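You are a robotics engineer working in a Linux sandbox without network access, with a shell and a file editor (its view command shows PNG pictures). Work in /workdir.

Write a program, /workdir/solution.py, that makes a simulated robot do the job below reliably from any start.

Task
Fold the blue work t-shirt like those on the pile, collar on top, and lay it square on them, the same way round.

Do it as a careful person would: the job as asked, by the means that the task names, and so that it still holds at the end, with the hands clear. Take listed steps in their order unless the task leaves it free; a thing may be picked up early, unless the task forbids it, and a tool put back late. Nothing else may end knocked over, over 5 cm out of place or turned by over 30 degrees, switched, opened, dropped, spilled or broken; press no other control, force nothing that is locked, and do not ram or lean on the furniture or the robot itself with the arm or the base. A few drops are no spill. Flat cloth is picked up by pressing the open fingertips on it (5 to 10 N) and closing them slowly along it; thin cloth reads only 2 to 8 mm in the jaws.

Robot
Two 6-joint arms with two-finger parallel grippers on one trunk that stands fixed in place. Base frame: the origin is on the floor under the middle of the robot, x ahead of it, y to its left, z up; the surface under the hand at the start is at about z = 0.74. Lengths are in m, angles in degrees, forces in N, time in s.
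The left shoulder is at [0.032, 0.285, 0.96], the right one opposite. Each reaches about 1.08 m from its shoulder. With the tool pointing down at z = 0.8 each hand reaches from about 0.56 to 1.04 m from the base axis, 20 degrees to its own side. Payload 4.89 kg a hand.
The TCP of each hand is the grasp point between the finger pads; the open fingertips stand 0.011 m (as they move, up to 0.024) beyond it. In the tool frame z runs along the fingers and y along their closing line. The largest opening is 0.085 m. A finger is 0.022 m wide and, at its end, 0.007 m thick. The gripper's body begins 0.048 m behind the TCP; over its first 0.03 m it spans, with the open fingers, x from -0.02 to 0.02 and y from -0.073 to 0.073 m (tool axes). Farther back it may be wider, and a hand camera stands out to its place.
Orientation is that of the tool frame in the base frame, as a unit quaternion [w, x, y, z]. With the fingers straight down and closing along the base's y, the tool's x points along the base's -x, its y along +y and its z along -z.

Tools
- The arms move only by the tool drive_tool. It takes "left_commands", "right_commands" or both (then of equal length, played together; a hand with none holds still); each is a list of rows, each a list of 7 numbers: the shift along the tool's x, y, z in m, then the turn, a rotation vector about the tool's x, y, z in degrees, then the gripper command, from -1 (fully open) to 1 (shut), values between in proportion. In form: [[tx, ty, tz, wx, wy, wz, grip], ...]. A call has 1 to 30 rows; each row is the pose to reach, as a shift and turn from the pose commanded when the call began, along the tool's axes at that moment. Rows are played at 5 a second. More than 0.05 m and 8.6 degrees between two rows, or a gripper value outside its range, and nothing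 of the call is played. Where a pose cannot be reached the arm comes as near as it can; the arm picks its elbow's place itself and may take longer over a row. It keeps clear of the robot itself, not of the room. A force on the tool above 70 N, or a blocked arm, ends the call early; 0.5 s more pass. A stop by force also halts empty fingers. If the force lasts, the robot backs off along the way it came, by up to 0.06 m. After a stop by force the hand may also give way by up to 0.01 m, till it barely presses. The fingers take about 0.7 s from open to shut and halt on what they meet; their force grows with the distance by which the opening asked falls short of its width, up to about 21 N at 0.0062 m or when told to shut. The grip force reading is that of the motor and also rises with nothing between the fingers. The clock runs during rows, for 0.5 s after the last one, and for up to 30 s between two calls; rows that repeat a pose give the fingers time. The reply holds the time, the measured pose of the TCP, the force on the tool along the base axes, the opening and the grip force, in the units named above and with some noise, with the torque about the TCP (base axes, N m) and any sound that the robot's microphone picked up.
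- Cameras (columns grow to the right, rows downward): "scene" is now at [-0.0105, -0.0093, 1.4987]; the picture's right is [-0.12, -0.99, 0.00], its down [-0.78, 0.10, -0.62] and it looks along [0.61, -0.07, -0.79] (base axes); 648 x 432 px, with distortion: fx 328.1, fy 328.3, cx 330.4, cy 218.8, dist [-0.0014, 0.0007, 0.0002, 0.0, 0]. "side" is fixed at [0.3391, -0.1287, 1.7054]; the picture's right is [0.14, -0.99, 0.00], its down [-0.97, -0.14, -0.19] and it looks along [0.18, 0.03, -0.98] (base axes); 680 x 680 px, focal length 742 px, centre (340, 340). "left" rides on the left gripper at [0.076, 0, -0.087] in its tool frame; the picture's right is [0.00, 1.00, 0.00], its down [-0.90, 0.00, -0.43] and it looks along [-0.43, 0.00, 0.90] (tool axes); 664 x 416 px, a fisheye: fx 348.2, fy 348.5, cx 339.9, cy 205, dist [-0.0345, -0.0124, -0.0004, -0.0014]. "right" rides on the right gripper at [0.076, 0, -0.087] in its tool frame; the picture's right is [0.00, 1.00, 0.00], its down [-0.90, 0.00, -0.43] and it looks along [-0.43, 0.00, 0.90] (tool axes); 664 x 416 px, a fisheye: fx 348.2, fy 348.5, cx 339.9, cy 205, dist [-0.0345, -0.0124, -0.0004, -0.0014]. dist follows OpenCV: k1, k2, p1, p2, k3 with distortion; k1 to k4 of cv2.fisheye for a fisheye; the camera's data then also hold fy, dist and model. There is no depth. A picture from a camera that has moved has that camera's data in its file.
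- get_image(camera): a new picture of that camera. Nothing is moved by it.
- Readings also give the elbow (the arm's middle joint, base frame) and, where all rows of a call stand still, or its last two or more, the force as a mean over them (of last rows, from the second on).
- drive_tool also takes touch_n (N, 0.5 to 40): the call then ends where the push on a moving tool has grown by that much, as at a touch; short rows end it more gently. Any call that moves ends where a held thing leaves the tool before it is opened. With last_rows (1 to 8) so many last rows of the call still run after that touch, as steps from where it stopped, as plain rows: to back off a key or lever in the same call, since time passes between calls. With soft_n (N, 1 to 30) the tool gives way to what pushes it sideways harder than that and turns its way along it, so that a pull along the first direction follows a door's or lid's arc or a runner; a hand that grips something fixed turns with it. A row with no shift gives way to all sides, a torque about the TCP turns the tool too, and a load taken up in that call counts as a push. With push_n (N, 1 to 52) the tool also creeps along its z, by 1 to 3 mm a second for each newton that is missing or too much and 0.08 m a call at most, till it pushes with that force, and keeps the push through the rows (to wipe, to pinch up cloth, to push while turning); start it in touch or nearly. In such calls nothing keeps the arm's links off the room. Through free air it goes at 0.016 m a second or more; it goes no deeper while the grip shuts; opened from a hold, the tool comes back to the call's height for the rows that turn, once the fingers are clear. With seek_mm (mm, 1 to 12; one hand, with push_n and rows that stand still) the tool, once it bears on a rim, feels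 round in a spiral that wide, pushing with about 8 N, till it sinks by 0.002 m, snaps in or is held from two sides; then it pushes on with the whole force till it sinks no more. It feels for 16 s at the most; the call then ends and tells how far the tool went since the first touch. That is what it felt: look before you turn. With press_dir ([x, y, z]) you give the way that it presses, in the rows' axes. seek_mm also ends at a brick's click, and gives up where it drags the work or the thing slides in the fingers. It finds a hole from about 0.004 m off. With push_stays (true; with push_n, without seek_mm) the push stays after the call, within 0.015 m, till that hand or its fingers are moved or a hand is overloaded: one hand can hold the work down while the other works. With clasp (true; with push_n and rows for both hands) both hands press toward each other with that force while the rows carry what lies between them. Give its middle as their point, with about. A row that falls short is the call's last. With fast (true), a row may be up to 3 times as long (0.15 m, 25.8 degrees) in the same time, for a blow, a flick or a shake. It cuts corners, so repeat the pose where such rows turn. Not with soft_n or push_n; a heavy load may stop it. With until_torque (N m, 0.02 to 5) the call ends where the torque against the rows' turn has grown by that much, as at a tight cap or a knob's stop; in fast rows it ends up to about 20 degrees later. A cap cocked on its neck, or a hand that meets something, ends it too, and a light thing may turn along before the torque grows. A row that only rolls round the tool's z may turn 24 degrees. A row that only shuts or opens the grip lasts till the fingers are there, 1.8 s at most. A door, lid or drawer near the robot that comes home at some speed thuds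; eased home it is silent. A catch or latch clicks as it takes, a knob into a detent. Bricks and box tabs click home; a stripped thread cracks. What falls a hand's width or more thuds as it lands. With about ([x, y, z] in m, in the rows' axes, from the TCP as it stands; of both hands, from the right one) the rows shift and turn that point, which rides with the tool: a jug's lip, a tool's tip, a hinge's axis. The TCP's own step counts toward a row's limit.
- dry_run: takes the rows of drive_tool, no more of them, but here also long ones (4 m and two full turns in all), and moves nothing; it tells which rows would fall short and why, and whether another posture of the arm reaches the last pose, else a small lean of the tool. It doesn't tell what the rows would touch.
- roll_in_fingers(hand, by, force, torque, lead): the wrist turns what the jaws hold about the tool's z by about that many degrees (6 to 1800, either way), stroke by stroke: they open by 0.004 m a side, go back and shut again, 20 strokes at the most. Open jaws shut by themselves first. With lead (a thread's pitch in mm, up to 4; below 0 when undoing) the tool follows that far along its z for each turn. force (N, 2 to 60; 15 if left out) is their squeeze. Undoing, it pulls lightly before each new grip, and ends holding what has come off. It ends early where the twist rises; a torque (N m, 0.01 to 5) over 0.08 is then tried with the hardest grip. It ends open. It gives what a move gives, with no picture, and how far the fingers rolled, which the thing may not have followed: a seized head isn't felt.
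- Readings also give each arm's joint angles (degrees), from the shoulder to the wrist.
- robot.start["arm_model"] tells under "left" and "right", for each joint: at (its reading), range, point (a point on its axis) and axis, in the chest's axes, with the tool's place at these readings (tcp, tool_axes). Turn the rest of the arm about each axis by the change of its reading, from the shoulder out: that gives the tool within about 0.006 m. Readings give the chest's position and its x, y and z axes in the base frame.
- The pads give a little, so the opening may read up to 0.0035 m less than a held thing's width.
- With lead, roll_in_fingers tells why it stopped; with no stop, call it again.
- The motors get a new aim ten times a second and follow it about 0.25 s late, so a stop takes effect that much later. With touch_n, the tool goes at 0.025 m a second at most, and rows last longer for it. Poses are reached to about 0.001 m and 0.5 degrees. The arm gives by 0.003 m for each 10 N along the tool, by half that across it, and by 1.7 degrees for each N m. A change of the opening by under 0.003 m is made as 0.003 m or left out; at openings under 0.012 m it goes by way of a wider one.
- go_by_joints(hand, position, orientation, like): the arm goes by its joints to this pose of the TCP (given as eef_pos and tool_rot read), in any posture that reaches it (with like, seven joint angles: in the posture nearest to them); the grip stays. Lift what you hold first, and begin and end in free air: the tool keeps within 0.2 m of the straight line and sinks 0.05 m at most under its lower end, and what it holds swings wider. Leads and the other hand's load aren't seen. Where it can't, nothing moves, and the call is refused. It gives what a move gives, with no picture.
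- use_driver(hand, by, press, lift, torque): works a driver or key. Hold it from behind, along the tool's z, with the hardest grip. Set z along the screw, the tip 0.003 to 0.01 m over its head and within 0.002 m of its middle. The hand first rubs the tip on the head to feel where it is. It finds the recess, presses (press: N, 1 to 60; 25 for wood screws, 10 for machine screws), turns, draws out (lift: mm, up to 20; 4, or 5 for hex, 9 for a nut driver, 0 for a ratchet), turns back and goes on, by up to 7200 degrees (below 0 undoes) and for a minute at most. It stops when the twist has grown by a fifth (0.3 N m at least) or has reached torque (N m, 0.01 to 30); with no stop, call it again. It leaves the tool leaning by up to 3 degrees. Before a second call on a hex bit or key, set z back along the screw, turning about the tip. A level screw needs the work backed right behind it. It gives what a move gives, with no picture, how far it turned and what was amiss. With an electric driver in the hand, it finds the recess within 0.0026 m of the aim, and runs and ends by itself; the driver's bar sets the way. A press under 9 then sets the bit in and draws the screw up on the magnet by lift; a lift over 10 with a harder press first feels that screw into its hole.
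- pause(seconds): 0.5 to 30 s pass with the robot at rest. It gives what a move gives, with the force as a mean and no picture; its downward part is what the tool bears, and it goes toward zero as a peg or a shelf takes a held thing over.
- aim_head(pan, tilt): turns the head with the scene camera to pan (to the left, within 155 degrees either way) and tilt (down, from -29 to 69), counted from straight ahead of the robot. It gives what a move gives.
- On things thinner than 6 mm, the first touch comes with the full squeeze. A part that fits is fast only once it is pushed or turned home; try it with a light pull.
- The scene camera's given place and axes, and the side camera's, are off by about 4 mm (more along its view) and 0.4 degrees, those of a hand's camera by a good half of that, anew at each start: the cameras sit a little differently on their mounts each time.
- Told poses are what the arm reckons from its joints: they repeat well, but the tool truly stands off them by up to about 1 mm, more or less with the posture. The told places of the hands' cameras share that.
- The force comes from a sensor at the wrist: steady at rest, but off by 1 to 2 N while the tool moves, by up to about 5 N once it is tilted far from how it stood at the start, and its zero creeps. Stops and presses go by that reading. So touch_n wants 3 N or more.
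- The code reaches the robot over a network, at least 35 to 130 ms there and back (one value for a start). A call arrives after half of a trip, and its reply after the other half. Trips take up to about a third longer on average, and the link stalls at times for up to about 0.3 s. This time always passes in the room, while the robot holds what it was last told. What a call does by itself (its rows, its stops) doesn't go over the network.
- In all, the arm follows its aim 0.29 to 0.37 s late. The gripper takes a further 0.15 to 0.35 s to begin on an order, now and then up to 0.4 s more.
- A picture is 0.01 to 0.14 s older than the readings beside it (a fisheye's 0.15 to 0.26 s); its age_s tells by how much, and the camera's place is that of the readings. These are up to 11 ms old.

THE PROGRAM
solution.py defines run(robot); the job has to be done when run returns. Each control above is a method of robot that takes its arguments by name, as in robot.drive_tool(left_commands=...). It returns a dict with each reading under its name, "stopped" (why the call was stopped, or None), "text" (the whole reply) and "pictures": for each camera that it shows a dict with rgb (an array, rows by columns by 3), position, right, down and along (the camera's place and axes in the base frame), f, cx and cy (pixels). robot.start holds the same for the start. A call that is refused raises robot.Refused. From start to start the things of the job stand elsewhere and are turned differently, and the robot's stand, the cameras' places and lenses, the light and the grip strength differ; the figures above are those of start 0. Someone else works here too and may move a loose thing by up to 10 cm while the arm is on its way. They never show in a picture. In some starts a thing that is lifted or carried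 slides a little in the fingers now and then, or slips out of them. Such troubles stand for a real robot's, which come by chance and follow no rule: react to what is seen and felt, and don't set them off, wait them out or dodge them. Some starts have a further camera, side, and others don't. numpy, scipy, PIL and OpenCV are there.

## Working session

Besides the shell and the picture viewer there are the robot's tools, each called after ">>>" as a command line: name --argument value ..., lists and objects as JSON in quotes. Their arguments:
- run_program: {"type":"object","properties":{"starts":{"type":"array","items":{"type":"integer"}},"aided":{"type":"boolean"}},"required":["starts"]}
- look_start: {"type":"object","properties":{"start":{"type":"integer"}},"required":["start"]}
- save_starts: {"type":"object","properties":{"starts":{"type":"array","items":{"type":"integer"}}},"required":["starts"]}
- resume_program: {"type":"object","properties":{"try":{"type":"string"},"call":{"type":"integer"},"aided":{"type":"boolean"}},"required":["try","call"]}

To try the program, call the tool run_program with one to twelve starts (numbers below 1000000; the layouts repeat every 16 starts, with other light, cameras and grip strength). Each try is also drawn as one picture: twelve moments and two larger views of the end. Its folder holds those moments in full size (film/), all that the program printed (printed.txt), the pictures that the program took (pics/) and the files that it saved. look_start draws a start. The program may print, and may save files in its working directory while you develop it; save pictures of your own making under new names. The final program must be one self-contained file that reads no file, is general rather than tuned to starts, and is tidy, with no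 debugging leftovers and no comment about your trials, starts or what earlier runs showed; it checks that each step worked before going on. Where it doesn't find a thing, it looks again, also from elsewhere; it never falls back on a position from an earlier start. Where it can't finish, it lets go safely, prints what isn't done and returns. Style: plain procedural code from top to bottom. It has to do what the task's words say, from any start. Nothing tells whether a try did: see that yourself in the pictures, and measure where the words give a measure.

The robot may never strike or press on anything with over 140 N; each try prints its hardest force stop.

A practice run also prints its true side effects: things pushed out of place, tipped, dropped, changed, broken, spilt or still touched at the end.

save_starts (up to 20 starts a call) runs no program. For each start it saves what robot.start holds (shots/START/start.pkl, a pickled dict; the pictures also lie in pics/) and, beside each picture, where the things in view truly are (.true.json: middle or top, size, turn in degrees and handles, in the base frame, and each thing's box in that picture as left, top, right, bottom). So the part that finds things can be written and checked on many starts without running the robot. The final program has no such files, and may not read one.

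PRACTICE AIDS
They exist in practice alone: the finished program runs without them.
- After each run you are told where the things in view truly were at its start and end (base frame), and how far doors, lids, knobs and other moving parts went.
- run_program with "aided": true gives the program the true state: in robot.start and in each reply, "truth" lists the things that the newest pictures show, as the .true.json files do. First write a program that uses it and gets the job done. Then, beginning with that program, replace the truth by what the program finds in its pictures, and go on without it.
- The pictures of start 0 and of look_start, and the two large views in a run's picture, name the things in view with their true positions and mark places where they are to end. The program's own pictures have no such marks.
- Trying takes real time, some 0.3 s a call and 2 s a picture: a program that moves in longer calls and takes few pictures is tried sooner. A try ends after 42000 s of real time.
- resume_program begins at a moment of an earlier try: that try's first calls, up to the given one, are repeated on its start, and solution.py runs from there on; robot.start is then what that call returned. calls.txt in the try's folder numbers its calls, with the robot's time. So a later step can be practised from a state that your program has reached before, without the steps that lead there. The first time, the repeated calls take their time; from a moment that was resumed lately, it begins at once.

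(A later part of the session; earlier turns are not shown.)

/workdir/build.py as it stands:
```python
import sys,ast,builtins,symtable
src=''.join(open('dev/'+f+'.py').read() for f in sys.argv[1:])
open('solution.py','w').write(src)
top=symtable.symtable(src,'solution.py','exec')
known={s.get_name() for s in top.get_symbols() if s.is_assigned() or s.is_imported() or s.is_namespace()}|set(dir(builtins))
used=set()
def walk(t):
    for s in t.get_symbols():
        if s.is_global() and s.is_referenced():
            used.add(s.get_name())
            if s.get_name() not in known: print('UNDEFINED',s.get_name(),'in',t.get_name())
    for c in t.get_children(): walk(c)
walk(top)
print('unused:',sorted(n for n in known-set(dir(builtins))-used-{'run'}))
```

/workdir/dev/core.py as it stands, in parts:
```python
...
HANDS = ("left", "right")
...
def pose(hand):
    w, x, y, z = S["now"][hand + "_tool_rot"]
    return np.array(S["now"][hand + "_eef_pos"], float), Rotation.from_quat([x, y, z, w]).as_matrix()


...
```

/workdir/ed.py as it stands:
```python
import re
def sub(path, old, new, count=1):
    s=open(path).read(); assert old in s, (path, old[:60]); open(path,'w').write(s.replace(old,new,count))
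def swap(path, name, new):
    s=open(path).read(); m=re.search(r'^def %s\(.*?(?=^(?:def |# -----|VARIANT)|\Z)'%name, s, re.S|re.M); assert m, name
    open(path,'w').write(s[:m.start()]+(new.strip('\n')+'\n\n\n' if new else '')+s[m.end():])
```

```bash
cd /workdir && grep -n "carrying(" dev/{core,shape,survey,grip,spread,fold,exp}.py; cat dev/grip.py; cat dev/shape.py
```

```text
dev/core.py:297:def carrying(tips, turns, toward, wish=0, floor=TABLE, banks=60, last=None):
dev/core.py:326:        poses.append(carrying(*station, last=poses[-1]))
dev/fold.py:13:        ends = carrying({h: tips[h] + at(way * (width / 2 + sweep), 0) for h in HANDS}, turns, way, 0, floor, {h: pose(h) for h in HANDS})
dev/fold.py:231:    start = carrying(*hanging_at(np.array([0.6, -0.2]), TABLE + 0.42, -20, span, turns))

# ---------------------------------------------------------------- taking hold of cloth

ANY_TIP = 0.1


def left_end(pile):
    return placed([FOLDED_WIDTH / 2, 0], pile)[1] + FOLDED_LENGTH / 2 * abs(heading(pile[2])[1])


def work_y(span):
    """Where along the bench something so wide lies clear of the pile and best in reach of both hands."""
    return float(max(min(0.0, S["bench"]["left"] - 0.1 - span / 2), left_end(S["pile"]) + 0.04 + span / 2))


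def on_pile(xy):
    """The places on the bench that the pile covers or hides from the head."""
    d, axis = xy - S["pile"][:2], heading(S["pile"][2])
    return (np.abs(d @ axis - 0.03) < FOLDED_LENGTH / 2 + 0.06) & (np.abs(d @ leftward(axis) + 0.02) < FOLDED_WIDTH / 2 + 0.05)


def on_bench(xy):
    bench = S["bench"]
    return (xy[..., 0] > bench["front"] - 0.1) & (xy[..., 0] < bench["back"] + 0.2) & (xy[..., 1] < bench["left"] + 0.05) & ~on_pile(xy)


def shirt_in(pic):
    """The shirt's patch on the bench (or None), the cells that the picture shows, and their tones."""
    cloth, seen, tone = lookup(pic, level(GRID, TABLE + 0.004))
    free = on_bench(GRID)
    found = blobs(cloth & free, 0.004 / CELL ** 2)
    return (found[0] if found else None), seen & free, tone


def see_shirt(near):
    """The shirt on the bench as the head sees it."""
    for y in (near[1], near[1] + 0.4, near[1] - 0.4):
        pic = head_picture([near[0], y, TABLE])
        shirt, seen, tone = shirt_in(pic)
        if shirt is not None:
            S["dbgpic"] = pic  #dbg
            S["shirt"] = GRID[shirt].mean(0)
            return shirt, seen, tone
    raise Trouble("the shirt is not in sight")


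def farthest(points, way, depth=0.012):
    along = points @ way
    return points[(along > along.max() - depth) & (np.linalg.norm(points - points[along.argmax()], axis=1) < 0.04)].mean(0)


def touching(xy, R, width, up):
    """The TCP's place when the lowest point of the fingertips is so far above the bench at xy."""
    return at(xy, TABLE + up + 0.011 * abs(R[2, 0])) - R[:, 2] * fingertip(width)


def grasps(hand, xy, yaw, leeway, exact=False):
    """The ways in which a hand can put both fingertips on the bench at xy, the jaws closing about across yaw."""
    pan, found = bearing(xy - FOOT[hand][:2]), []
    pan = yaw if exact else pan + np.clip(wrap(yaw_of(pose(hand)[1]) - pan), -45, 45)
    for turn in range(-leeway, leeway + 1, 15):
        for tilt in range(-40, 41, 10):
            R = down(pan + wrap(yaw + turn - pan, 180), tilt)
            if xy[0] - 0.03 * abs(R[0, 1]) > S["bench"]["front"] + 0.005 and all(reaches(hand, touching(xy, R, 0.04, up), R) for up in (0, 0.12)):
                found.append((abs(turn) + 1.2 * abs(tilt), touching(xy, R, 0.04, 0.03), R))
    return found


def grasp_turns(targets, leeway, ways=None, yaws=None):
    """Places and turns of the tools for the targets (point, inward) at which the arms keep apart, or None."""
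    places = {h: np.maximum(target[0], [S["bench"]["front"] + (0.037 if ways else 0.018), -9]) for h, target in targets.items()}
    options = {h: [(0, *pose(h))] for h in HANDS}
    for h, inner in toward_other(places).items():
        options[h] = grasps(h, places[h] + (0.0 if ways else 0.018) * inner, yaws[h] if yaws else bearing(ways[h]) + 90 if ways else bearing(targets[h][1]), leeway, bool(yaws))
    poses = best_pair(options, 0.045, lambda h, p, R: (p + 0.09 * UP * (h in targets), R))
    return poses and {h: (places[h], poses[h][1]) for h in targets}


def hover(goals, width):
    """Bring open hands above their goals (place, turn)."""
    return travel({h: (touching(xy, R, width, 0.12), R, width) for h, (xy, R) in goals.items()})


def toward_other(places):
    """For two hands at work close together, the way from each to the other; else nothing."""
    near = len(places) == 2 and np.linalg.norm(places["left"] - places["right"]) < 0.3
    return {h: unit(places[OTHER[h]] - places[h])[:2] if near else np.zeros(2) for h in places}


def pinch(goals, width, inner, raised=0.0):
    """Press the open fingertips on the cloth and close them along the bench; a finger on a hand's inner side stays in place."""
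    if move({h: [(touching(xy, R, width, up + raised), R, width) for up in (0.04, 0.008, 0.002, -0.001)] for h, (xy, R) in goals.items()}):
        return
    parts = (0.75, 0.5, 0.25, 0.0, 0.0) if any(inner[h].any() for h in goals) else (0.6, 0.0)
    if play({h: [(touching(xy + inner[h] * width * (1 - s) / 2, R, s * width, raised - 0.001 * (s > 0)), R, s * width) for s in parts] for h, (xy, R) in goals.items()}):
        set_jaws(goals, 0.0)


def close_look(hand, point, inward, corner):
    """Where the hand's camera finds an edge or a corner that was seen from afar: (point, inward) or None."""
    pic = picture(hand)
    steps = np.arange(-0.12, 0.12, 0.0015)
    area = point + np.stack(np.meshgrid(steps, steps, indexing="ij"), -1)
    near = (np.linalg.norm(area - point, axis=-1) < corner + 0.02) & (area[..., 0] > S["bench"]["front"])
    found = corner and blobs(lookup(pic, level(area, TABLE + 0.004))[0] & near, 150)
    if found:
        points = area[found[0]]
        end = farthest(points, -inward, 0.004)
        if np.linalg.norm(end - point) < corner:
            return end, unit(points[np.linalg.norm(points - end, axis=1) < 0.035].mean(0) - end)
    if 0 < corner < ANY_TIP:
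        return None
    ends = edge_scan(pic, between(*(point + 0.06 * inward + s * leftward(inward) for s in (-0.012, 0.012)), 7), -inward, reach=0.11)
    return (np.median(ends, 0), inward) if len(ends) > 2 else None


def take_hold(targets, leeway=90, width=0.04, inset=0.014, ways=None, yaws=None, least=0.0):
    """Pinch with each hand its target (point on the outline, inward, search radius for a corner or 0 for an edge), at least so thick.

    The jaws close along the edge, or else along the hand's way, which makes the pinch a hinge."""
    for deeper in (0.0, 0.004, 0.008):
        goals = grasp_turns(targets, leeway, ways, yaws)
        if not goals:
            note("no grasp", targets)  #dbg
            return False
        let_go(targets)
        if hover(goals, max(width, 0.045)):
            return False
        found = {h: close_look(h, *target) for h, target in targets.items()}
        for h in targets: note("target", h, *targets[h], "->", *(found[h] or ()))  #dbg
        if not all(found.values()):
            return False
        for h, (point, inward) in found.items():
            depth = inset / max(inward @ ways[h], 0.7) if ways else inset + 0.004 * (targets[h][2] > 0)
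            found[h] = (point + inward * (depth + deeper), inward)
        goals = grasp_turns(found, leeway, ways, yaws)
        if not goals:
            return False
        pinch(goals, width, ways or toward_other({h: xy for h, (xy, _) in goals.items()}))
        targets = {h: target for h, target in targets.items() if not holds(h) or opening(h) < least}
        if not targets:
            return True
    return False


def let_go(hands):
    if any(S["jaw"][h] < 0.02 for h in hands):
        set_jaws(hands, 0.045)


def withdraw(hands):
    """Open, rise clear of the cloth and go aside."""
    let_go(hands)
    travel({h: park(h) for h in hands}, 0.16, 0)


def look_along(fit, stations, width, height=0.27):
    """The hands' pictures from above the shirt, so far down from its top, looking toward the collar."""
    let_go(stations)
    travel({h: (*spot(h, at(placed(place, fit), TABLE + height), fit[2] + 180), width) for h, place in stations.items()})
    return {h: picture(h) for h in stations}



# ---------------------------------------------------------------- the shirt's shape

# Half of the flat shirt's outline from the middle of the neck to the middle of the hem: across, down from the top.
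PATTERN = np.array([(0, 0.018), (0.025, 0.016), (0.05, 0.01), (0.072, 0), (0.21, 0.064), (0.372, 0.155), (0.3, 0.277),
                    (0.24, 0.262), (0.238, 0.675), (0, 0.675)])
HALF_BODY, LENGTH = PATTERN[-2]
FOLDED_WIDTH, FOLDED_LENGTH, PILE_TOP = 0.286, 0.372, TABLE + 0.04
# The sides are folded in somewhat farther than on the pile, since they widen again while the shirt hangs.
STRIP = 0.264
# From the top of a shirt to the lowest point of its collar, and to the middle of the folded shirt.
COLLAR_DEPTH, COLLAR_END = 0.105, 0.188


def along_line(corners, gap):
    """Evenly spaced points on a chain of straight lines."""
    run = np.concatenate([[0], np.cumsum(np.linalg.norm(np.diff(corners, axis=0), axis=1))])
    s = np.linspace(0, run[-1], int(run[-1] / gap) + 1)
    return np.stack([np.interp(s, run, corners[:, k]) for k in (0, 1)], -1)


def both_halves(points):  #dbg
    return np.concatenate([points[::-1] * [-1, 1], points])  #dbg


def placed(points, fit):
    """Pattern points on the bench for a fit (x, y of the top's middle, bearing toward the hem)."""
    points, toward = np.asarray(points, float), heading(fit[2])
    return np.asarray(fit[:2]) + points[..., :1] * leftward(toward) + points[..., 1:] * toward


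def outline(shirt):
    contour = max(cv2.findContours(shirt.astype(np.uint8), cv2.RETR_EXTERNAL, cv2.CHAIN_APPROX_NONE)[0], key=len)[:, 0]
    points = ndimage.gaussian_filter1d(GRID[contour[:, 1], contour[:, 0]], 1.0, axis=0, mode="wrap")
    return along_line(np.concatenate([points, points[:1]]), 0.004)[:-1]


def bends(edge, reach=5):
    """The angle by which the outline turns at each point, positive at outer corners."""
    before, after = edge - np.roll(edge, reach, 0), np.roll(edge, -reach, 0) - edge
    return np.degrees(np.arctan2(before[:, 0] * after[:, 1] - before[:, 1] * after[:, 0], (before * after).sum(1)))


def match_collar(shirt, seen, guess, across):
    """The fit, near a guess, at which this stretch of the top edge lies on the outline, and how far it is off."""
    edge = (shirt ^ grown(shirt, 1)) & ~grown(~seen, 1)
    depth = (ndimage.distance_transform_edt(~edge) * np.where(shirt, 1, -1) - 0.5) * CELL
    line = along_line(np.concatenate([PATTERN[5:0:-1] * [-1, 1], PATTERN[:6]]), 0.008)
    line = line[(line[:, 0] > across[0]) & (line[:, 0] < across[1])]
    points, wanted = np.concatenate([line, line + [0, 0.012]]), np.repeat([0, 0.011], len(line))
    best = np.array(guess, float)
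    for reach, step, turn in ((0.11, 0.005, 4.0), (0.006, 0.001, 0.5)):
        shifts = np.stack(np.meshgrid(*[np.arange(-reach, reach + 1e-6, step)] * 2), -1).reshape(-1, 2)
        found = []
        for angle in best[2] + turn * np.arange(-8, 9):
            cells = (placed(points, [*best[:2], angle]) + shifts[:, None] - GRID[0, 0]) / CELL
            miss = np.minimum(np.abs(ndimage.map_coordinates(depth, cells.transpose(2, 0, 1), order=1, cval=-1) - wanted), 0.01).mean(1)
            found.append((miss.min(), *(best[:2] + shifts[miss.argmin()]), angle))
        error, *best = min(found)
    return np.array(best), error


def top_edge(across):
    return float(np.interp(abs(across), *PATTERN[:6].T))


def print_on(cloth, seen, tone):
    """The cells of the light print within a patch of cloth."""
    inner = ~grown(~cloth, 3) & seen
    return inner & (tone[..., 0] > np.median(tone[..., 0][cloth]) + 0.55)


def edge_scan(pic, starts, way, z=TABLE + 0.004, reach=0.2):
    """Where lines from these points along way leave the cloth; lines that the picture does not settle are dropped."""
    steps = np.arange(0, reach + 0.03, 0.001)
    cloth, seen, _ = lookup(pic, level(starts[:, None] + steps[:, None] * way, z))
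    bare = ndimage.minimum_filter1d(seen, 11, axis=1, origin=-5) & ndimage.minimum_filter1d(~cloth, 31, axis=1, origin=-15)
    ends = bare.argmax(1)
    good = bare.any(1) & (ends > 3) & cloth[np.arange(len(starts)), ends - 2]
    return (starts + steps[ends, None] * way)[good]


def edge_line(points, way):
    """A straight line through most of these points, running along way: (point, direction)."""
    if len(points) < 4:
        raise Trouble("an edge of the cloth is not in sight")
    s, d = points @ way, points @ leftward(way)
    i, j = np.triu_indices(len(s), len(s) // 3)
    slope = np.median((d[j] - d[i]) / (s[j] - s[i]))
    return way * s.mean() + leftward(way) * np.median(d - slope * (s - s.mean())), unit(way + slope * leftward(way))


def hem_line(pic, fit, start, end):
    toward = heading(fit[2])
    return edge_line(edge_scan(pic, placed(between([start, LENGTH - 0.1], [end, LENGTH - 0.1], 20), fit), toward), leftward(toward))


def crossing(first, second):
    return first[0] + first[1] * np.linalg.solve(np.column_stack([first[1], -second[1]]), second[0] - first[0])[0]


def between(a, b, count=12):
    return np.linspace(a, b, count)
```

```bash
cd /workdir && cat dev/spread.py
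```

```text
# ---------------------------------------------------------------- opening the shirt up

AHEAD = {"left": 0.0, "right": 0.0}
SIDE_FOLD = STRIP / 2 + 0.002


def hanging(hands):
    """How far the shirt hangs below the hands; None where they have lost it."""
    top = np.mean([pose(h)[0] for h in hands], 0)
    pic = head_picture(top - UP * 0.3)
    ys = [pose(h)[0][1] for h in hands]
    y, depth = np.meshgrid(np.arange(min(ys) - 0.13, max(ys) + 0.13, 0.004), np.arange(0.0, top[2] - TABLE + 0.05, 0.004))
    sheet = np.stack([0 * y + top[0], y, top[2] - depth], -1)
    cloth, seen, tone = lookup(pic, sheet)
    sight = sheet - pic["position"]
    behind = pic["position"] + sight * (TABLE - pic["position"][2]) / np.minimum(sight[..., 2:], -0.01)
    found = blobs(cloth & ~on_pile(behind[..., :2]), 300)
    if not found or not all(holds(h) for h in hands):
        return None
    note("hanging", float(depth[found[0]].max()), print_on(found[0], seen, tone).sum(), max(ys) - min(ys))  #dbg
    return float(depth[found[0]].max())


def first_grip():
    """Take a pointed lobe of the heap."""
    shirt, seen, _ = see_shirt(S["shirt"])
    for hand in (S["first"], OTHER[S["first"]]):
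        R = leaned(hand, at(S["shirt"] - [0.08, 0], TABLE + 0.3), down(), 20)
        if R is not None:
            move({hand: [(at(S["shirt"] - [0.08, 0], TABLE + 0.3), R, 0.085)], OTHER[hand]: [park(OTHER[hand])]}, step=0.08, rest=1)
            close = shirt_in(picture(hand))
            if close[0] is not None and (close[0] & shirt).sum() > 0.6 * shirt.sum():
                shirt, seen = close[:2]
            break
    edge = outline(shirt)
    bend, blind = bends(edge), grown(~seen, 4)
    middle = box_of(edge)[0]
    tips = [k for k in np.flatnonzero(bend >= ndimage.maximum_filter1d(bend, 11, mode="wrap")) if not blind[cell_of(edge[k])]]
    tips.sort(key=lambda k: abs(wrap(bearing(edge[k] - middle) + 130)) + max(0, 60 - bend[k]))
    note("tips", [(round(bearing(edge[k] - middle)), round(bend[k])) for k in tips])  #dbg
    for k in tips:
        inward = leftward(unit(edge[(k + 6) % len(edge)] - edge[k - 6]))
        if any(np.linalg.norm(edge[k] - p) < 0.03 for p in S["tried"]):
            continue
        for hand in (S["first"], OTHER[S["first"]]):
            if grasps(hand, edge[k], bearing(inward), 90):
                if np.linalg.norm(pose(OTHER[hand])[0] - park(OTHER[hand])[0]) > 0.05:
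                    withdraw([OTHER[hand]])
                S["tried"].append(edge[k])
                return take_hold({hand: (edge[k], inward, 0.02 if bend[k] > 40 else 0)})
    S["tried"] = []
    return False


def second_grip(hand):
    """Let the shirt hang from one hand, trail its lowest tip on the bench and take that; returns the length between."""
    free, side = OTHER[hand], OUT[hand]
    x, y = max(S["bench"]["front"] + 0.14, 0.55), min(work_y(0.6), 0.22) + 0.08 * (hand == "right")
    p = pose(hand)[0]
    let_go([free])
    move({hand: [spot(hand, at(p, max(p[2], 1.0))), spot(hand, [x, y + 0.1 * side, 1.3]), spot(hand, [x, y + 0.1 * side, 1.56])],
          free: [spot(free, at(pose(free)[0], 1.05)), park(free), park(free)]}, step=0.08, rest=2)
    depth = hanging([hand])
    if depth is None:
        return None
    S["shirt"], way = np.array([x, y]), [spot(hand, [x, y - 0.03 * side, TABLE + depth + 0.04])]
    for aside, lower in ((0.3, 0.22), (0.36, 0.36)):
        move({hand: way + [spot(hand, [x, y + aside * side, TABLE + max(depth - lower, 0.15)])]}, step=0.06)
        way = []
        cloth = lookup(head_picture([x, y, TABLE]), level(GRID, TABLE + 0.004))[0]
        found = blobs(cloth & on_bench(GRID) & (np.abs(GRID[..., 0] - x) < 0.2), 0.002 / CELL ** 2)
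        if found and take_hold({free: (farthest(GRID[np.any(found, 0)], np.array([0, -side])), np.array([0, side]), ANY_TIP)}):
            S["newer"] = free
            return min(depth - 0.08, np.linalg.norm(pose("left")[0] - pose("right")[0]) + 0.15)
        withdraw([free])
    return None


def tension():
    return (S["now"]["right_wrist_force"][1] - S["now"]["left_wrist_force"][1]) / 2


def lift_and_stretch(span, yaws, drop, known=False):
    """Raise both hands before the head, the right one lower by drop, and draw them apart till the cloth between them is taut.

    Where the length between them is known, the force on them tells how far that is; else they feel for it."""
    x, y = max(S["bench"]["front"] + 0.14, 0.5), min(work_y(span), 0.3)
    z = {h: 1.4 + OUT[h] * drop / 2 for h in HANDS}
    ends = {h: spot(h, [x, y + OUT[h] * 0.42, z[h]], yaws[h]) for h in HANDS}
    starts = {h: pose(h)[0] for h in HANDS}
    goals = {h: np.array([x, y + OUT[h] * span / 2, z[h]]) for h in HANDS}
    middle = {h: spot(h, at((starts[h] + goals[h]) / 2, max(1.1, max(p[2] for p in starts.values()))),
                      yaws[h] + wrap(yaw_of(pose(h)[1]) - yaws[h]) / 2) for h in HANDS}
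    lean = {h: max((ends[h][1], spot(h, goals[h], yaws[h])[1]), key=lambda R: R[2, 2]) for h in HANDS}
    move({h: [middle[h], (goals[h], lean[h])] for h in HANDS}, step=0.07, rest=3 if known else 1)
    if not both_hold():
        return False
    if known:
        wider = 0.0
        while wider < 0.05 and tension() < 2.0 and both_hold():
            wider += min((2.8 - tension()) / 80, 0.026 - wider / 3)
            move({h: [(goals[h] + [0, OUT[h] * wider / 2, 0], lean[h])] for h in HANDS}, step=0.01, rest=1)
    else:
        move({h: [(ends[h][0], lean[h])] for h in HANDS}, step=0.02, touch_n=S["taut"])
    return both_hold()


def lay_start():
    return max(S["bench"]["front"] - 0.08, 0.27)


def farthest_reach(y, height, yaws):
    """How far ahead both hands can hold the cloth at these places along the bench."""
    x = S["bench"]["back"] - 0.08
    while x > 0.6 and any(leaned(h, [x, y[h], TABLE + height], down(yaws[h]), 60) is None for h in HANDS):
        x -= 0.01
    return x


def lay_end(depth):
    """Lower the lower part of the hanging shirt on the bench and trail it some way, so that its end lies open."""
    span = pose("left")[0][1] - pose("right")[0][1] - 0.015
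    middle = work_y(max(span + 0.06, 0.66))
    y = {h: middle + OUT[h] * span / 2 for h in HANDS}
    x0, end = lay_start(), max(S["bench"]["front"] + 0.09, 0.42)
    x1 = min(farthest_reach(y, 0.25, AHEAD), end + depth - 0.05)
    height = float(np.clip(1.15 * depth - 0.92 * (x1 - end), 0.07, 0.4))
    stations = np.linspace([x0, depth + 0.03], [x1, height], 4)
    move({h: [spot(h, [x, y[h], TABLE + up]) for x, up in stations] for h in HANDS}, step=0.06)
    S["shirt"] = np.array([end + 0.15, middle])


def hem_corners(shirt, seen, depth):
    """The two corners of the laid shirt's near end, if that is straight and wide enough to be the hem.

    The side below the newer hold lies open; the other may be tucked under, which will do for the left one."""
    points = GRID[shirt]
    points = points[points[:, 0] < points[:, 0].min() + 0.17]
    left, right = (farthest(points, heading(a), 0.004) for a in (135, -135))
    along, width = unit(right - left), np.linalg.norm(right - left)
    edge = (outline(shirt) - left) @ np.array([along, leftward(along)]).T
    edge = edge[(edge[:, 0] > 0.03) & (edge[:, 0] < width - 0.03) & (edge[:, 1] < 0.1)]
    if len(edge) < 10 or not 0.31 < width < 0.51 or depth < 0.46:
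        return None
    rough = np.abs(edge[:, 1] - np.polyval(np.polyfit(*edge.T, 2), edge[:, 0])).max()
    note("hem?", width, rough, np.abs(edge[:, 1]).max(), along, S["newer"], grown(~seen, 4)[cell_of(left)])  #dbg
    if rough > 0.013 or np.abs(edge[:, 1]).max() > 0.056 or abs(along[0]) > 0.34:
        return None
    if width < 0.43 and grown(~seen, 4)[cell_of(left)]:
        return right - along * min(width + 0.05, 0.43), right
    return (left, right) if width > 0.43 or (S["newer"] == "right" and depth > 0.51) else None


def next_grip(shirt, hem):
    """Take the near end of the laid shirt: both corners where it is the hem, else its tip; returns the length held."""
    tip = farthest(GRID[shirt], heading(180))
    choices = [{h: (tip, heading(0), ANY_TIP)} for h in (OTHER[S["newer"]], S["newer"])]
    if hem:
        choices.insert(0, {h: (corner, heading(-45 * OUT[h]), 0.06) for h, corner in zip(HANDS, hem)})
    topview("hem" if hem else "tip", S["dbgpic"], hem or [tip])  #dbg
    targets = next((c for c in choices if grasp_turns(c, 90)), None)
    if targets is None or not take_hold(targets):
        withdraw([h for h in HANDS if not holds(h)] or [S["newer"]])
        return None
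    S["newer"] = next(iter(targets))
    line = pose("left")[0] - pose("right")[0]
    return np.hypot(line[1], abs(line[0]) + abs(line[2])) - (0.0 if len(targets) == 2 else 0.07)


def hem_to_side(shirt):
    """With the shirt laid collar first from its hem, move the left hand to the shoulder below the right."""
    edge = outline(shirt)
    peak = farthest(edge, heading(-168), 0.002)
    shoulder = edge[(np.abs(np.linalg.norm(edge - peak, axis=1) - 0.085) + (edge[:, 1] > peak[1])).argmin()]
    topview("collar", S["dbgpic"], [peak, shoulder])  #dbg
    if shoulder[0] - peak[0] > 0.07 or not 0.07 < peak[1] - pose("right")[0][1] < 0.26:
        note("no shoulder", peak, shoulder)  #dbg
        return False
    x = max(pose("right")[0][0] - 0.13, shoulder[0] + 0.27)
    move({h: [spot(h, [x, pose(h)[0][1] - 0.01 * OUT[h], TABLE + 0.08])] for h in HANDS}, step=0.06)
    let_go(["left"])
    move({"right": [spot("right", pose("right")[0] + [-0.02, -0.1, 0.03])],
          "left": [spot("left", pose("left")[0] + [-0.06, 0, 0.08])]}, step=0.06)
    return take_hold({"left": (shoulder, leftward(unit(shoulder - peak)), 0)}, 60)


def find_side():
    """Pass the shirt from hold to hold till the right hand has a corner of the hem and the left the shoulder of that side."""
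    span = hem = None
    while time_left():
        S["lays"] += 1  #dbg
        if span is None or not both_hold():
            if not any(holds(h) for h in HANDS) and not first_grip():
                withdraw(HANDS)
                continue
            hem, span = None, second_grip("left" if holds("left") else "right")
        depth = span and lift_and_stretch(span, AHEAD, 0.0) and hanging(HANDS)
        span = None
        if not depth:
            continue
        width = pose("left")[0][1] - pose("right")[0][1]
        by_hem = hem and depth > 0.55 and 0.3 < width < 0.53
        lay_end(depth)
        shirt, seen, _ = see_shirt(S["shirt"])
        hem = hem_corners(shirt, seen, depth)
        if (by_hem or not hem and depth > 0.66 and 0.39 < width < 0.53) and both_hold() and hem_to_side(shirt):
            return
        if both_hold():
            span = next_grip(shirt, hem)
    raise Trouble("the shirt could not be opened up")


def lay_side(depth, yaws, beyond):
    """Lay the shirt that hangs by a side with its collar to the left, that side folded over on top; returns its fit.

    The right hand holds the hem so far beyond the side's fold. The shirt is trailed a little toward its
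    collar, which keeps the free corner of the hem from curling."""
    span = np.linalg.norm(fingertips("left") - fingertips("right")) - 0.002
    drop = fingertips("left")[2] - fingertips("right")[2]
    top = max(S["room"] + LENGTH, min(0.3, S["bench"]["left"] - 0.08))
    y, x0 = {"left": top - 0.03, "right": top - 0.03 - span}, lay_start()
    fold = max(x0 + S["drag"], S["bench"]["front"] + 0.03) + PATTERN[:, 0].max() + SIDE_FOLD
    fold = min(fold, farthest_reach(y, 0.035, yaws) - beyond / 2)
    ways = {}
    for h, extra in (("left", 0.0), ("right", beyond)):
        first, last = [x0, y[h] - 0.14 * (fold - x0), depth + 0.03 + OUT[h] * drop / 2], [fold + extra - 0.012, y[h] - OUT[h] * 0.002, 0.04]
        path = [*np.linspace(first, last, 4), [fold, y[h] - OUT[h] * 0.006, max(0.7 * extra, 0.02)], [fold - extra, y[h] - OUT[h] * 0.011, 0.012]]
        ways[h] = [spot(h, np.add(p, [0, 0, TABLE + 0.012]), yaws[h]) for p in path]
        ways[h] = [(p - R[:, 2] * fingertip(0.0) - 0.012 * UP, R) for p, R in ways[h]]
    move({h: way[:4] for h, way in ways.items()}, step=0.06)
    move({h: way[4:] for h, way in ways.items()}, step=0.03)
    S["shirt"] = np.array([fold - SIDE_FOLD, top - LENGTH / 2])
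    return np.array([fold - SIDE_FOLD, top, -90.0])


def sleeve_end(fit):
    """Where the top edge of the near sleeve should end, or leave the bench."""
    across = min(PATTERN[5, 0], placed([0, PATTERN[5, 1]], fit)[0] - S["bench"]["front"] - 0.008)
    return placed([-across, top_edge(across)], fit)


def inspect_side(guess):
    """Let go and look at a shirt laid with its collar to the left.

    Returns its fit, the near corner of the hem, the near sleeve's tip, the far fold, whether the print shows,
    and how far it is from lying open and from lying ready to be folded, 1 being what will just do."""
    pics = look_along(guess, {"left": [-0.08, 0.19], "right": [-0.08, 0.72]}, 0.085)
    top, seen, tone = shirt_in(pics["left"])
    bottom = shirt_in(pics["right"])[0]
    if top is None or bottom is None:
        raise Trouble("the shirt did not come to lie open")
    fit, error = match_collar(top, seen, guess, (-0.2, 0.06))
    corner, tip = farthest(GRID[bottom], heading(guess[2] - 45), 0.004), farthest(GRID[top & (GRID[..., 0] > S["bench"]["front"] + 0.008)], heading(guess[2] - 95), 0.004)
    face_up = (print_on(top, seen, tone) & (np.linalg.norm(GRID - placed([0, 0.19], fit), axis=-1) < 0.11)).sum() > 30
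    fit[2] = bearing(corner - fit[:2]) + np.degrees(np.arctan2(HALF_BODY, LENGTH))
    inward = heading(fit[2] + 90)
    far = np.concatenate([edge_scan(pics[h], placed(between([0.05, a], [0.05, b], 16), fit), inward) for h, a, b in (("left", 0.07, 0.3), ("right", 0.52, 0.65))])
    faults = np.array([(error - 0.0025) / 0.0012, (np.linalg.norm(corner - fit[:2]) - np.hypot(HALF_BODY, LENGTH)) / 0.04,
                       np.linalg.norm(tip - sleeve_end(fit)) / S["sleeve tol"], wrap(fit[2] - guess[2]) / 10,
                       np.abs((far - fit[:2]) @ inward - SIDE_FOLD).max(initial=0) / S["far tol"]])
    faults[0] = max(faults[0], 0)
    note("far", (far[::3] - fit[:2]) @ inward)  #dbg
    note("side", fit, "guess", guess, "faults", faults, "face", face_up, error)  #dbg
    topview("rough" if np.abs(faults).max() > 1 else "front" if face_up else "flat", pics["left"], [corner, tip], [placed(both_halves(PATTERN), fit)], other=pics["right"])  #dbg
    return fit, corner, tip, far, face_up, np.abs(faults[:4]).max(), max(faults[4], 2 * abs(faults[1]))


def spread_out():
    """Bring the shirt to lie flat, print down, collar to the left and the far side folded in.

    Lifting it by the near side and laying it again turns it over and smooths it. From where it lies flat
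    with the print up, it is lifted by the line of that side's fold."""
    flap = HALF_BODY - 0.012 - SIDE_FOLD
    while True:
        find_side()
        span, beyond = LENGTH - 0.06, flap
        yaws = {"left": np.clip(wrap(yaw_of(pose("left")[1]) - 90), -150, 90), "right": S["first yaw"]}
        for _ in range(6):
            depth = lift_and_stretch(span, yaws, S["drop"] - beyond, True) and hanging(HANDS)
            if not depth:
                break
            fit, corner, tip, far, face_up, fault, uneven = inspect_side(lay_side(depth, yaws, beyond))
            if not face_up and not beyond and max(fault, uneven) < 1:
                return fit, corner, tip, edge_line(far, heading(fit[2]))
            if S["now"]["time_s"] > S["until"] + 60: raise Trouble("no time")  #dbg
            if fault > 2.3:
                withdraw(HANDS)
                take_hold({"left": (tip, heading(0), ANY_TIP)})
                break
            beyond = 0.0 if face_up and fault < 1 else flap
            shoulder = SIDE_FOLD + (0.008 if beyond else -0.005)
            hem = (corner, heading(fit[2] + 135), 0.04) if beyond else (placed([-SIDE_FOLD - 0.004, LENGTH], fit), -heading(fit[2]), 0)
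            if not take_hold({"left": (placed([-shoulder, top_edge(shoulder)], fit), heading(fit[2] - 20), 0), "right": hem}, 45):
                break
            span = np.linalg.norm(fingertips("left") - fingertips("right"))
            yaws = {h: yaw_of(pose(h)[1]) for h in HANDS}
```

```bash
cd /workdir && export OMP_NUM_THREADS=1 OPENBLAS_NUM_THREADS=1 && PYTHONPATH=. python3 -c "
from ed import sub
sub('dev/fold.py','turns, way, 0, floor, {h: pose(h) for h in HANDS})','turns, way, 0, floor, last={h: pose(h) for h in HANDS})')
" && python3 build.py core shape survey grip spread fold exp res && cd sim && timeout 560 python3 r5.py 0 1 2 3 4 6 7 8 9 10 11 12 13 14 15
```

```text
unused: ['TIME_LIMIT']
0 t=109 real=30 [] ['pile goal [0.537, -0.445, 5.0]', 'banks -0.0 -0.0 [0.841, -0.27, -0.47] [-0.173, -0.015, -0.985]', 'TROUBLE the shirt does not lie square on the pile']
1 t=109 real=31 [] ['pile goal [0.464, -0.172, 19.0]', 'banks -0.0 -0.0 [-0.011, -0.451, -0.893] [-0.192, 0.026, -0.981]', 'TROUBLE the shirt does not lie square on the pile']
2 t=87 real=25 [] ['pile goal [0.528, -0.461, 3.0]', 'banks -0.0 -0.0 [0.806, -0.381, -0.453] [-0.177, 0.078, -0.981]', 'TROUBLE the shirt does not lie square on the pile']
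3 t=113 real=38 [] ['pile goal [0.771, -0.231, 14.0]', 'banks -0.0 0.0 [0.776, -0.241, -0.583] [0.462, 0.206, -0.863]', 'TROUBLE the print does not show on top of the pile', 'TROUBLE the pile cannot be made out']
4 t=111 real=28 [] ['pile goal [0.807, -0.249, 22.0]', 'banks 0.0 0.0 [0.883, -0.012, -0.47] [0.464, 0.187, -0.866]', 'TROUBLE the shirt does not lie square on the pile']
6 t=86 real=33 [] ['pile goal [0.535, -0.295, -13.0]', 'banks -0.0 -0.0 [0.381, -0.439, -0.814] [-0.169, 0.039, -0.985]', 'TROUBLE the shirt does not lie square on the pile']
7 t=86 real=19 [] ['pile goal [0.56, -0.446, 5.0]', 'TROUBLE the fold could not be taken', 'travel (0, 1) 0.023']
8 t=112 real=47 [] ['pile goal [0.416, -0.219, 7.0]', 'banks 0.0 -0.0 [-0.12, -0.359, -0.925] [-0.172, -0.021, -0.985]', 'TROUBLE the shirt does not lie square on the pile']
9 t=111 real=30 [] ['pile goal [0.602, -0.376, 5.0]', 'banks -0.0 0.0 [0.726, -0.366, -0.583] [-0.007, 0.087, -0.996]', 'TROUBLE the shirt does not lie square on the pile']
10 t=86 real=30 [] ['pile goal [0.636, -0.261, -10.0]', 'banks 0.0 -0.0 [0.664, -0.431, -0.611] [0.024, 0.137, -0.99]', 'TROUBLE the shirt does not lie square on the pile']
11 t=108 real=28 [] ['pile goal [0.623, -0.393, 17.0]', 'banks 0.0 0.0 [0.788, -0.117, -0.604] [0.0, 0.0, -1.0]', 'TROUBLE the shirt does not lie square on the pile']
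12 t=111 real=43 [] ['pile goal [0.741, -0.321, 14.0]', 'banks 0.0 -0.0 [0.874, -0.101, -0.476] [0.295, 0.217, -0.931]', 'TROUBLE the shirt does not lie square on the pile']
13 t=87 real=34 [] ['pile goal [0.588, -0.434, 13.0]', 'banks -10.0 0.0 [0.759, -0.338, -0.557] [0.0, 0.0, -1.0]', 'TROUBLE the shirt does not lie square on the pile']
14 t=113 real=29 [] ['pile goal [0.725, -0.332, 16.889]', 'banks 0.0 0.0 [0.788, -0.121, -0.604] [0.166, 0.05, -0.985]', 'TROUBLE the shirt does not lie square on the pile']
15 t=86 real=30 [] ['pile goal [0.57, -0.374, 12.883]', 'banks 0.0 0.0 [0.532, -0.195, -0.824] [-0.031, 0.136, -0.99]', 'TROUBLE the shirt does not lie square on the pile']
```

```bash
cd /workdir && grep -v "truth\|  pic" /tmp/s7/log.txt | tail -32 | cut -c1-220; echo; grep -v "truth\|  pic" /tmp/s3/log.txt | tail -32 | cut -c1-220
```

```text
t=40.2 n=28 real=0 | l [0.619 0.262 1.01 ] F[0.0, 0.0, 0.0] w=0.085 | r [ 0.573 -0.599  0.756] F[0.0, 0.0, 0.0] w=0.08
t=41.9 n=5 real=0 | l [0.619 0.262 1.01 ] F[0.0, 0.0, 0.0] w=0.085 | r [ 0.577 -0.644  0.913] F[0.0, 0.0, 0.0] w=0.08
t=44.4 n=9 real=0 | l [0.619 0.262 1.01 ] F[0.0, 0.0, 0.0] w=0.085 | r [ 0.39  -0.461  1.14 ] F[0.0, 0.0, 0.0] w=0.085
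pile seen [0.606, -0.44, 5.0] 0.291 [([0.6115240806141057, -0.4411438006180598], np.float64(4.996089809354515))]
t=46.0 n=3 real=0 | l [0.619 0.262 1.01 ] F[0.0, 0.0, 0.0] w=0.085 | r [ 0.437 -0.455  1.14 ] F[0.0, 0.0, 0.0] w=0.085
top view [-0.142, -0.184] [0.142, 0.186] 918 [0.001, -0.049] 0.598
t=48.7 n=9 real=0 | l [ 0.78  -0.211  0.884] F[0.0, 0.0, 0.0] w=0.045 | r [ 0.547 -0.218  0.884] F[0.0, 0.0, 0.0] w=0.045
target left [0.791, -0.211] [-0.032, 0.999] 0 -> [0.791, -0.209] [-0.032, 0.999]
target right [0.561, -0.218] [-0.032, 0.999] 0 -> [0.561, -0.218] [-0.032, 0.999]
t=51.0 n=6 real=0 | l [ 0.783 -0.19   0.764] F[0.0, 0.0, 0.0] w=0.038 | r [ 0.552 -0.199  0.764] F[0.0, 0.0, 0.0] w=0.038
t=53.0 n=5 real=1 | l [ 0.781 -0.171  0.767] F[-0.0, -0.1, 0.0] w=0.004 | r [ 0.551 -0.18   0.767] F[-0.1, -0.4, -0.0] w=0.004
hem pull 0.006 left [ 0.34  0.01 -0.94] 2 right [ 0.34  0.01 -0.94] 2
t=58.4 n=23 real=2 | l [0.775 0.3   0.849] F[-0.7, 0.1, 0.2] w=0.004 | r [0.537 0.288 0.848] F[0.9, -0.2, -0.0] w=0.004
shoulders [0.765, 0.415] [0.527, 0.418] guess [0.655, 0.43]
t=60.5 n=5 real=1 | l [0.767 0.372 0.786] F[-1.3, 0.2, 0.6] w=0.004 | r [0.529 0.357 0.786] F[1.3, -0.2, 1.0] w=0.004
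sweep 0.05 left [ 0.01 -0.34 -0.94] [ 0.01 -0.34 -0.94] right [-0.01  0.17 -0.98] [-0.01  0.34 -0.94]
t=63.9 n=12 real=2 | l [0.765 0.436 0.84 ] F[0.0, 0.0, 0.0] w=0.03 | r [0.527 0.418 0.84 ] F[0.0, 0.0, 0.0] w=0.03
t=66.4 n=7 real=1 | l [0.756 0.105 0.883] F[0.0, 0.0, 0.0] w=0.05 | r [0.56  0.098 0.881] F[0.0, 0.0, 0.0] w=0.05
target left [0.752, 0.105] [-0.032, 0.999] 0 ->
target right [0.56, 0.098] [-0.032, 0.999] 0 ->
t=68.2 n=3 real=0 | l [0.756 0.105 0.883] F[0.0, 0.0, 0.0] w=0.05 | r [0.56  0.098 0.881] F[0.0, 0.0, 0.0] w=0.05
target left [0.752, 0.105] [-0.032, 0.999] 0 ->
target right [0.56, 0.098] [-0.032, 0.999] 0 ->
TROUBLE the fold could not be taken
travel (0, 1) 0.023
t=71.3 n=10 real=0 | l [0.42 0.62 1.05] F[0.0, 0.0, 0.0] w=0.045 | r [ 0.42 -0.4   1.05] F[0.0, 0.0, 0.0] w=0.045
t=73.6 n=8 real=0 | l [0.42 0.62 1.05] F[0.0, 0.0, 0.0] w=0.045 | r [ 0.589 -0.246  0.876] F[0.0, 0.0, 0.0] w=0.08
t=79.9 n=28 real=0 | l [0.42 0.62 1.05] F[0.0, 0.0, 0.0] w=0.045 | r [ 0.606 -0.723  0.759] F[0.0, 0.0, 0.0] w=0.08
t=81.6 n=5 real=0 | l [0.42 0.62 1.05] F[0.0, 0.0, 0.0] w=0.045 | r [ 0.619 -0.68   0.916] F[0.0, 0.0, 0.0] w=0.08
t=84.2 n=9 real=0 | l [0.42 0.62 1.05] F[0.0, 0.0, 0.0] w=0.045 | r [ 0.397 -0.826  1.14 ] F[0.0, 0.0, 0.0] w=0.085
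pile seen [0.567, -0.876, -17.0] 0.291 [([0.5697843207206659, -0.8788183030178801], np.float64(-16.992020018212287))]
t=86.5 n=7 real=0 | l [0.42 0.62 1.05] F[0.0, 0.0, 0.0] w=0.045 | r [ 0.42 -0.4   1.05] F[0.0, 0.0, 0.0] w=0.045

t=55.6 n=26 real=3 | l [0.852 0.298 0.85 ] F[-0.6, -0.1, -0.1] w=0.004 | r [0.614 0.292 0.85 ] F[0.6, -0.0, -0.1] w=0.004
shoulders [0.854, 0.446] [0.609, 0.454] guess [0.739, 0.43]
t=57.9 n=6 real=1 | l [0.849 0.397 0.786] F[-0.7, 0.1, 0.0] w=0.004 | r [0.61  0.395 0.785] F[0.8, -0.1, 0.0] w=0.004
sweep 0.05 left [-0.01 -0.34 -0.94] [-0.01 -0.34 -0.94] right [ 0.02  0.5  -0.87] [ 0.18  0.76 -0.63]
t=61.3 n=12 real=2 | l [0.851 0.462 0.84 ] F[0.0, 0.0, 0.0] w=0.03 | r [0.609 0.455 0.84 ] F[0.0, 0.0, 0.0] w=0.03
t=63.8 n=7 real=1 | l [0.806 0.132 0.883] F[0.0, 0.0, 0.0] w=0.05 | r [0.639 0.139 0.881] F[0.0, 0.0, 0.0] w=0.05
target left [0.799, 0.132] [0.039, 0.999] 0 -> [0.799, 0.173] [0.039, 0.999]
target right [0.639, 0.139] [0.039, 0.999] 0 -> [0.64, 0.163] [0.039, 0.999]
t=66.2 n=6 real=0 | l [0.806 0.185 0.762] F[0.0, 0.0, 0.0] w=0.05 | r [0.641 0.175 0.76 ] F[0.0, 0.0, 0.0] w=0.05
t=68.4 n=5 real=1 | l [0.808 0.21  0.767] F[-0.2, -0.5, 0.4] w=0.004 | r [0.642 0.2   0.764] F[-0.1, -1.0, 0.5] w=0.004
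last grip [0.723, 0.205] 0.167 0.33 [-0.0, -0.423, -0.906] [0.0, 0.087, -0.996]
t=75.5 n=30 real=3 | l [0.874 0.222 1.189] F[-1.6, -2.2, -0.3] w=0.004 | r [0.744 0.103 1.19 ] F[1.6, 2.2, -0.7] w=0.004
t=81.0 n=24 real=2 | l [ 0.912 -0.102  1.174] F[0.3, -1.2, -0.5] w=0.004 | r [ 0.956 -0.27   1.178] F[-0.3, 1.2, -0.5] w=0.004
banks -0.0 0.0 [0.776, -0.241, -0.583] [0.462, 0.206, -0.863]
t=86.3 n=23 real=2 | l [ 0.597 -0.181  0.825] F[0.3, -1.1, 0.2] w=0.004 | r [ 0.639 -0.349  0.826] F[0.2, 1.6, -0.0] w=0.004
sweep 0.045 left [-0.05 -0.45 -0.89] [-0.05 -0.45 -0.89] right [-0.19  0.04 -0.98] [-0.19  0.04 -0.98]
t=89.6 n=11 real=2 | l [ 0.536 -0.197  0.877] F[0.0, 0.0, 0.0] w=0.035 | r [ 0.578 -0.364  0.878] F[0.0, 0.0, 0.0] w=0.035
t=92.7 n=12 real=1 | l [0.42 0.62 1.05] F[0.0, 0.0, 0.0] w=0.045 | r [ 0.578 -0.364  0.878] F[0.0, 0.0, 0.0] w=0.035
t=95.2 n=9 real=1 | l [0.42 0.62 1.05] F[0.0, 0.0, 0.0] w=0.045 | r [ 0.594 -0.276  1.14 ] F[0.0, 0.0, 0.0] w=0.085
TROUBLE the print does not show on top of the pile
t=96.5 n=2 real=0 | l [0.42 0.62 1.05] F[0.0, 0.0, 0.0] w=0.045 | r [ 0.594 -0.276  1.14 ] F[0.0, 0.0, 0.0] w=0.085
t=98.8 n=8 real=1 | l [0.42 0.62 1.05] F[0.0, 0.0, 0.0] w=0.045 | r [ 0.711 -0.046  0.876] F[0.0, 0.0, 0.0] w=0.08
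t=102.8 n=16 real=1 | l [0.42 0.62 1.05] F[0.0, 0.0, 0.0] w=0.045 | r [ 0.777 -0.231  0.759] F[0.0, 0.0, 0.0] w=0.08
t=104.5 n=5 real=1 | l [0.42 0.62 1.05] F[0.0, 0.0, 0.0] w=0.045 | r [ 0.778 -0.186  0.916] F[0.0, 0.0, 0.0] w=0.08
t=107.0 n=9 real=1 | l [0.42 0.62 1.05] F[0.0, 0.0, 0.0] w=0.045 | r [ 0.601 -0.385  1.14 ] F[0.0, 0.0, 0.0] w=0.085
pile seen [0.525, -0.009, -7.156] 1.218 [([0.7813688140493299, -0.3912352264418044], np.float64(-1.9854393030533402))]
t=109.5 n=8 real=1 | l [0.42 0.62 1.05] F[0.0, 0.0, 0.0] w=0.045 | r [0.357 0.013 1.14 ] F[0.0, 0.0, 0.0] w=0.085
pile trouble an edge of the cloth is not in sight
t=111.0 n=3 real=0 | l [0.42 0.62 1.05] F[0.0, 0.0, 0.0] w=0.045 | r [0.317 0.018 1.14 ] F[0.0, 0.0, 0.0] w=0.085
pile trouble an edge of the cloth is not in sight
TROUBLE the pile cannot be made out
t=113.4 n=7 real=0 | l [0.42 0.62 1.05] F[0.0, 0.0, 0.0] w=0.045 | r [ 0.42 -0.4   1.05] F[0.0, 0.0, 0.0] w=0.045
```

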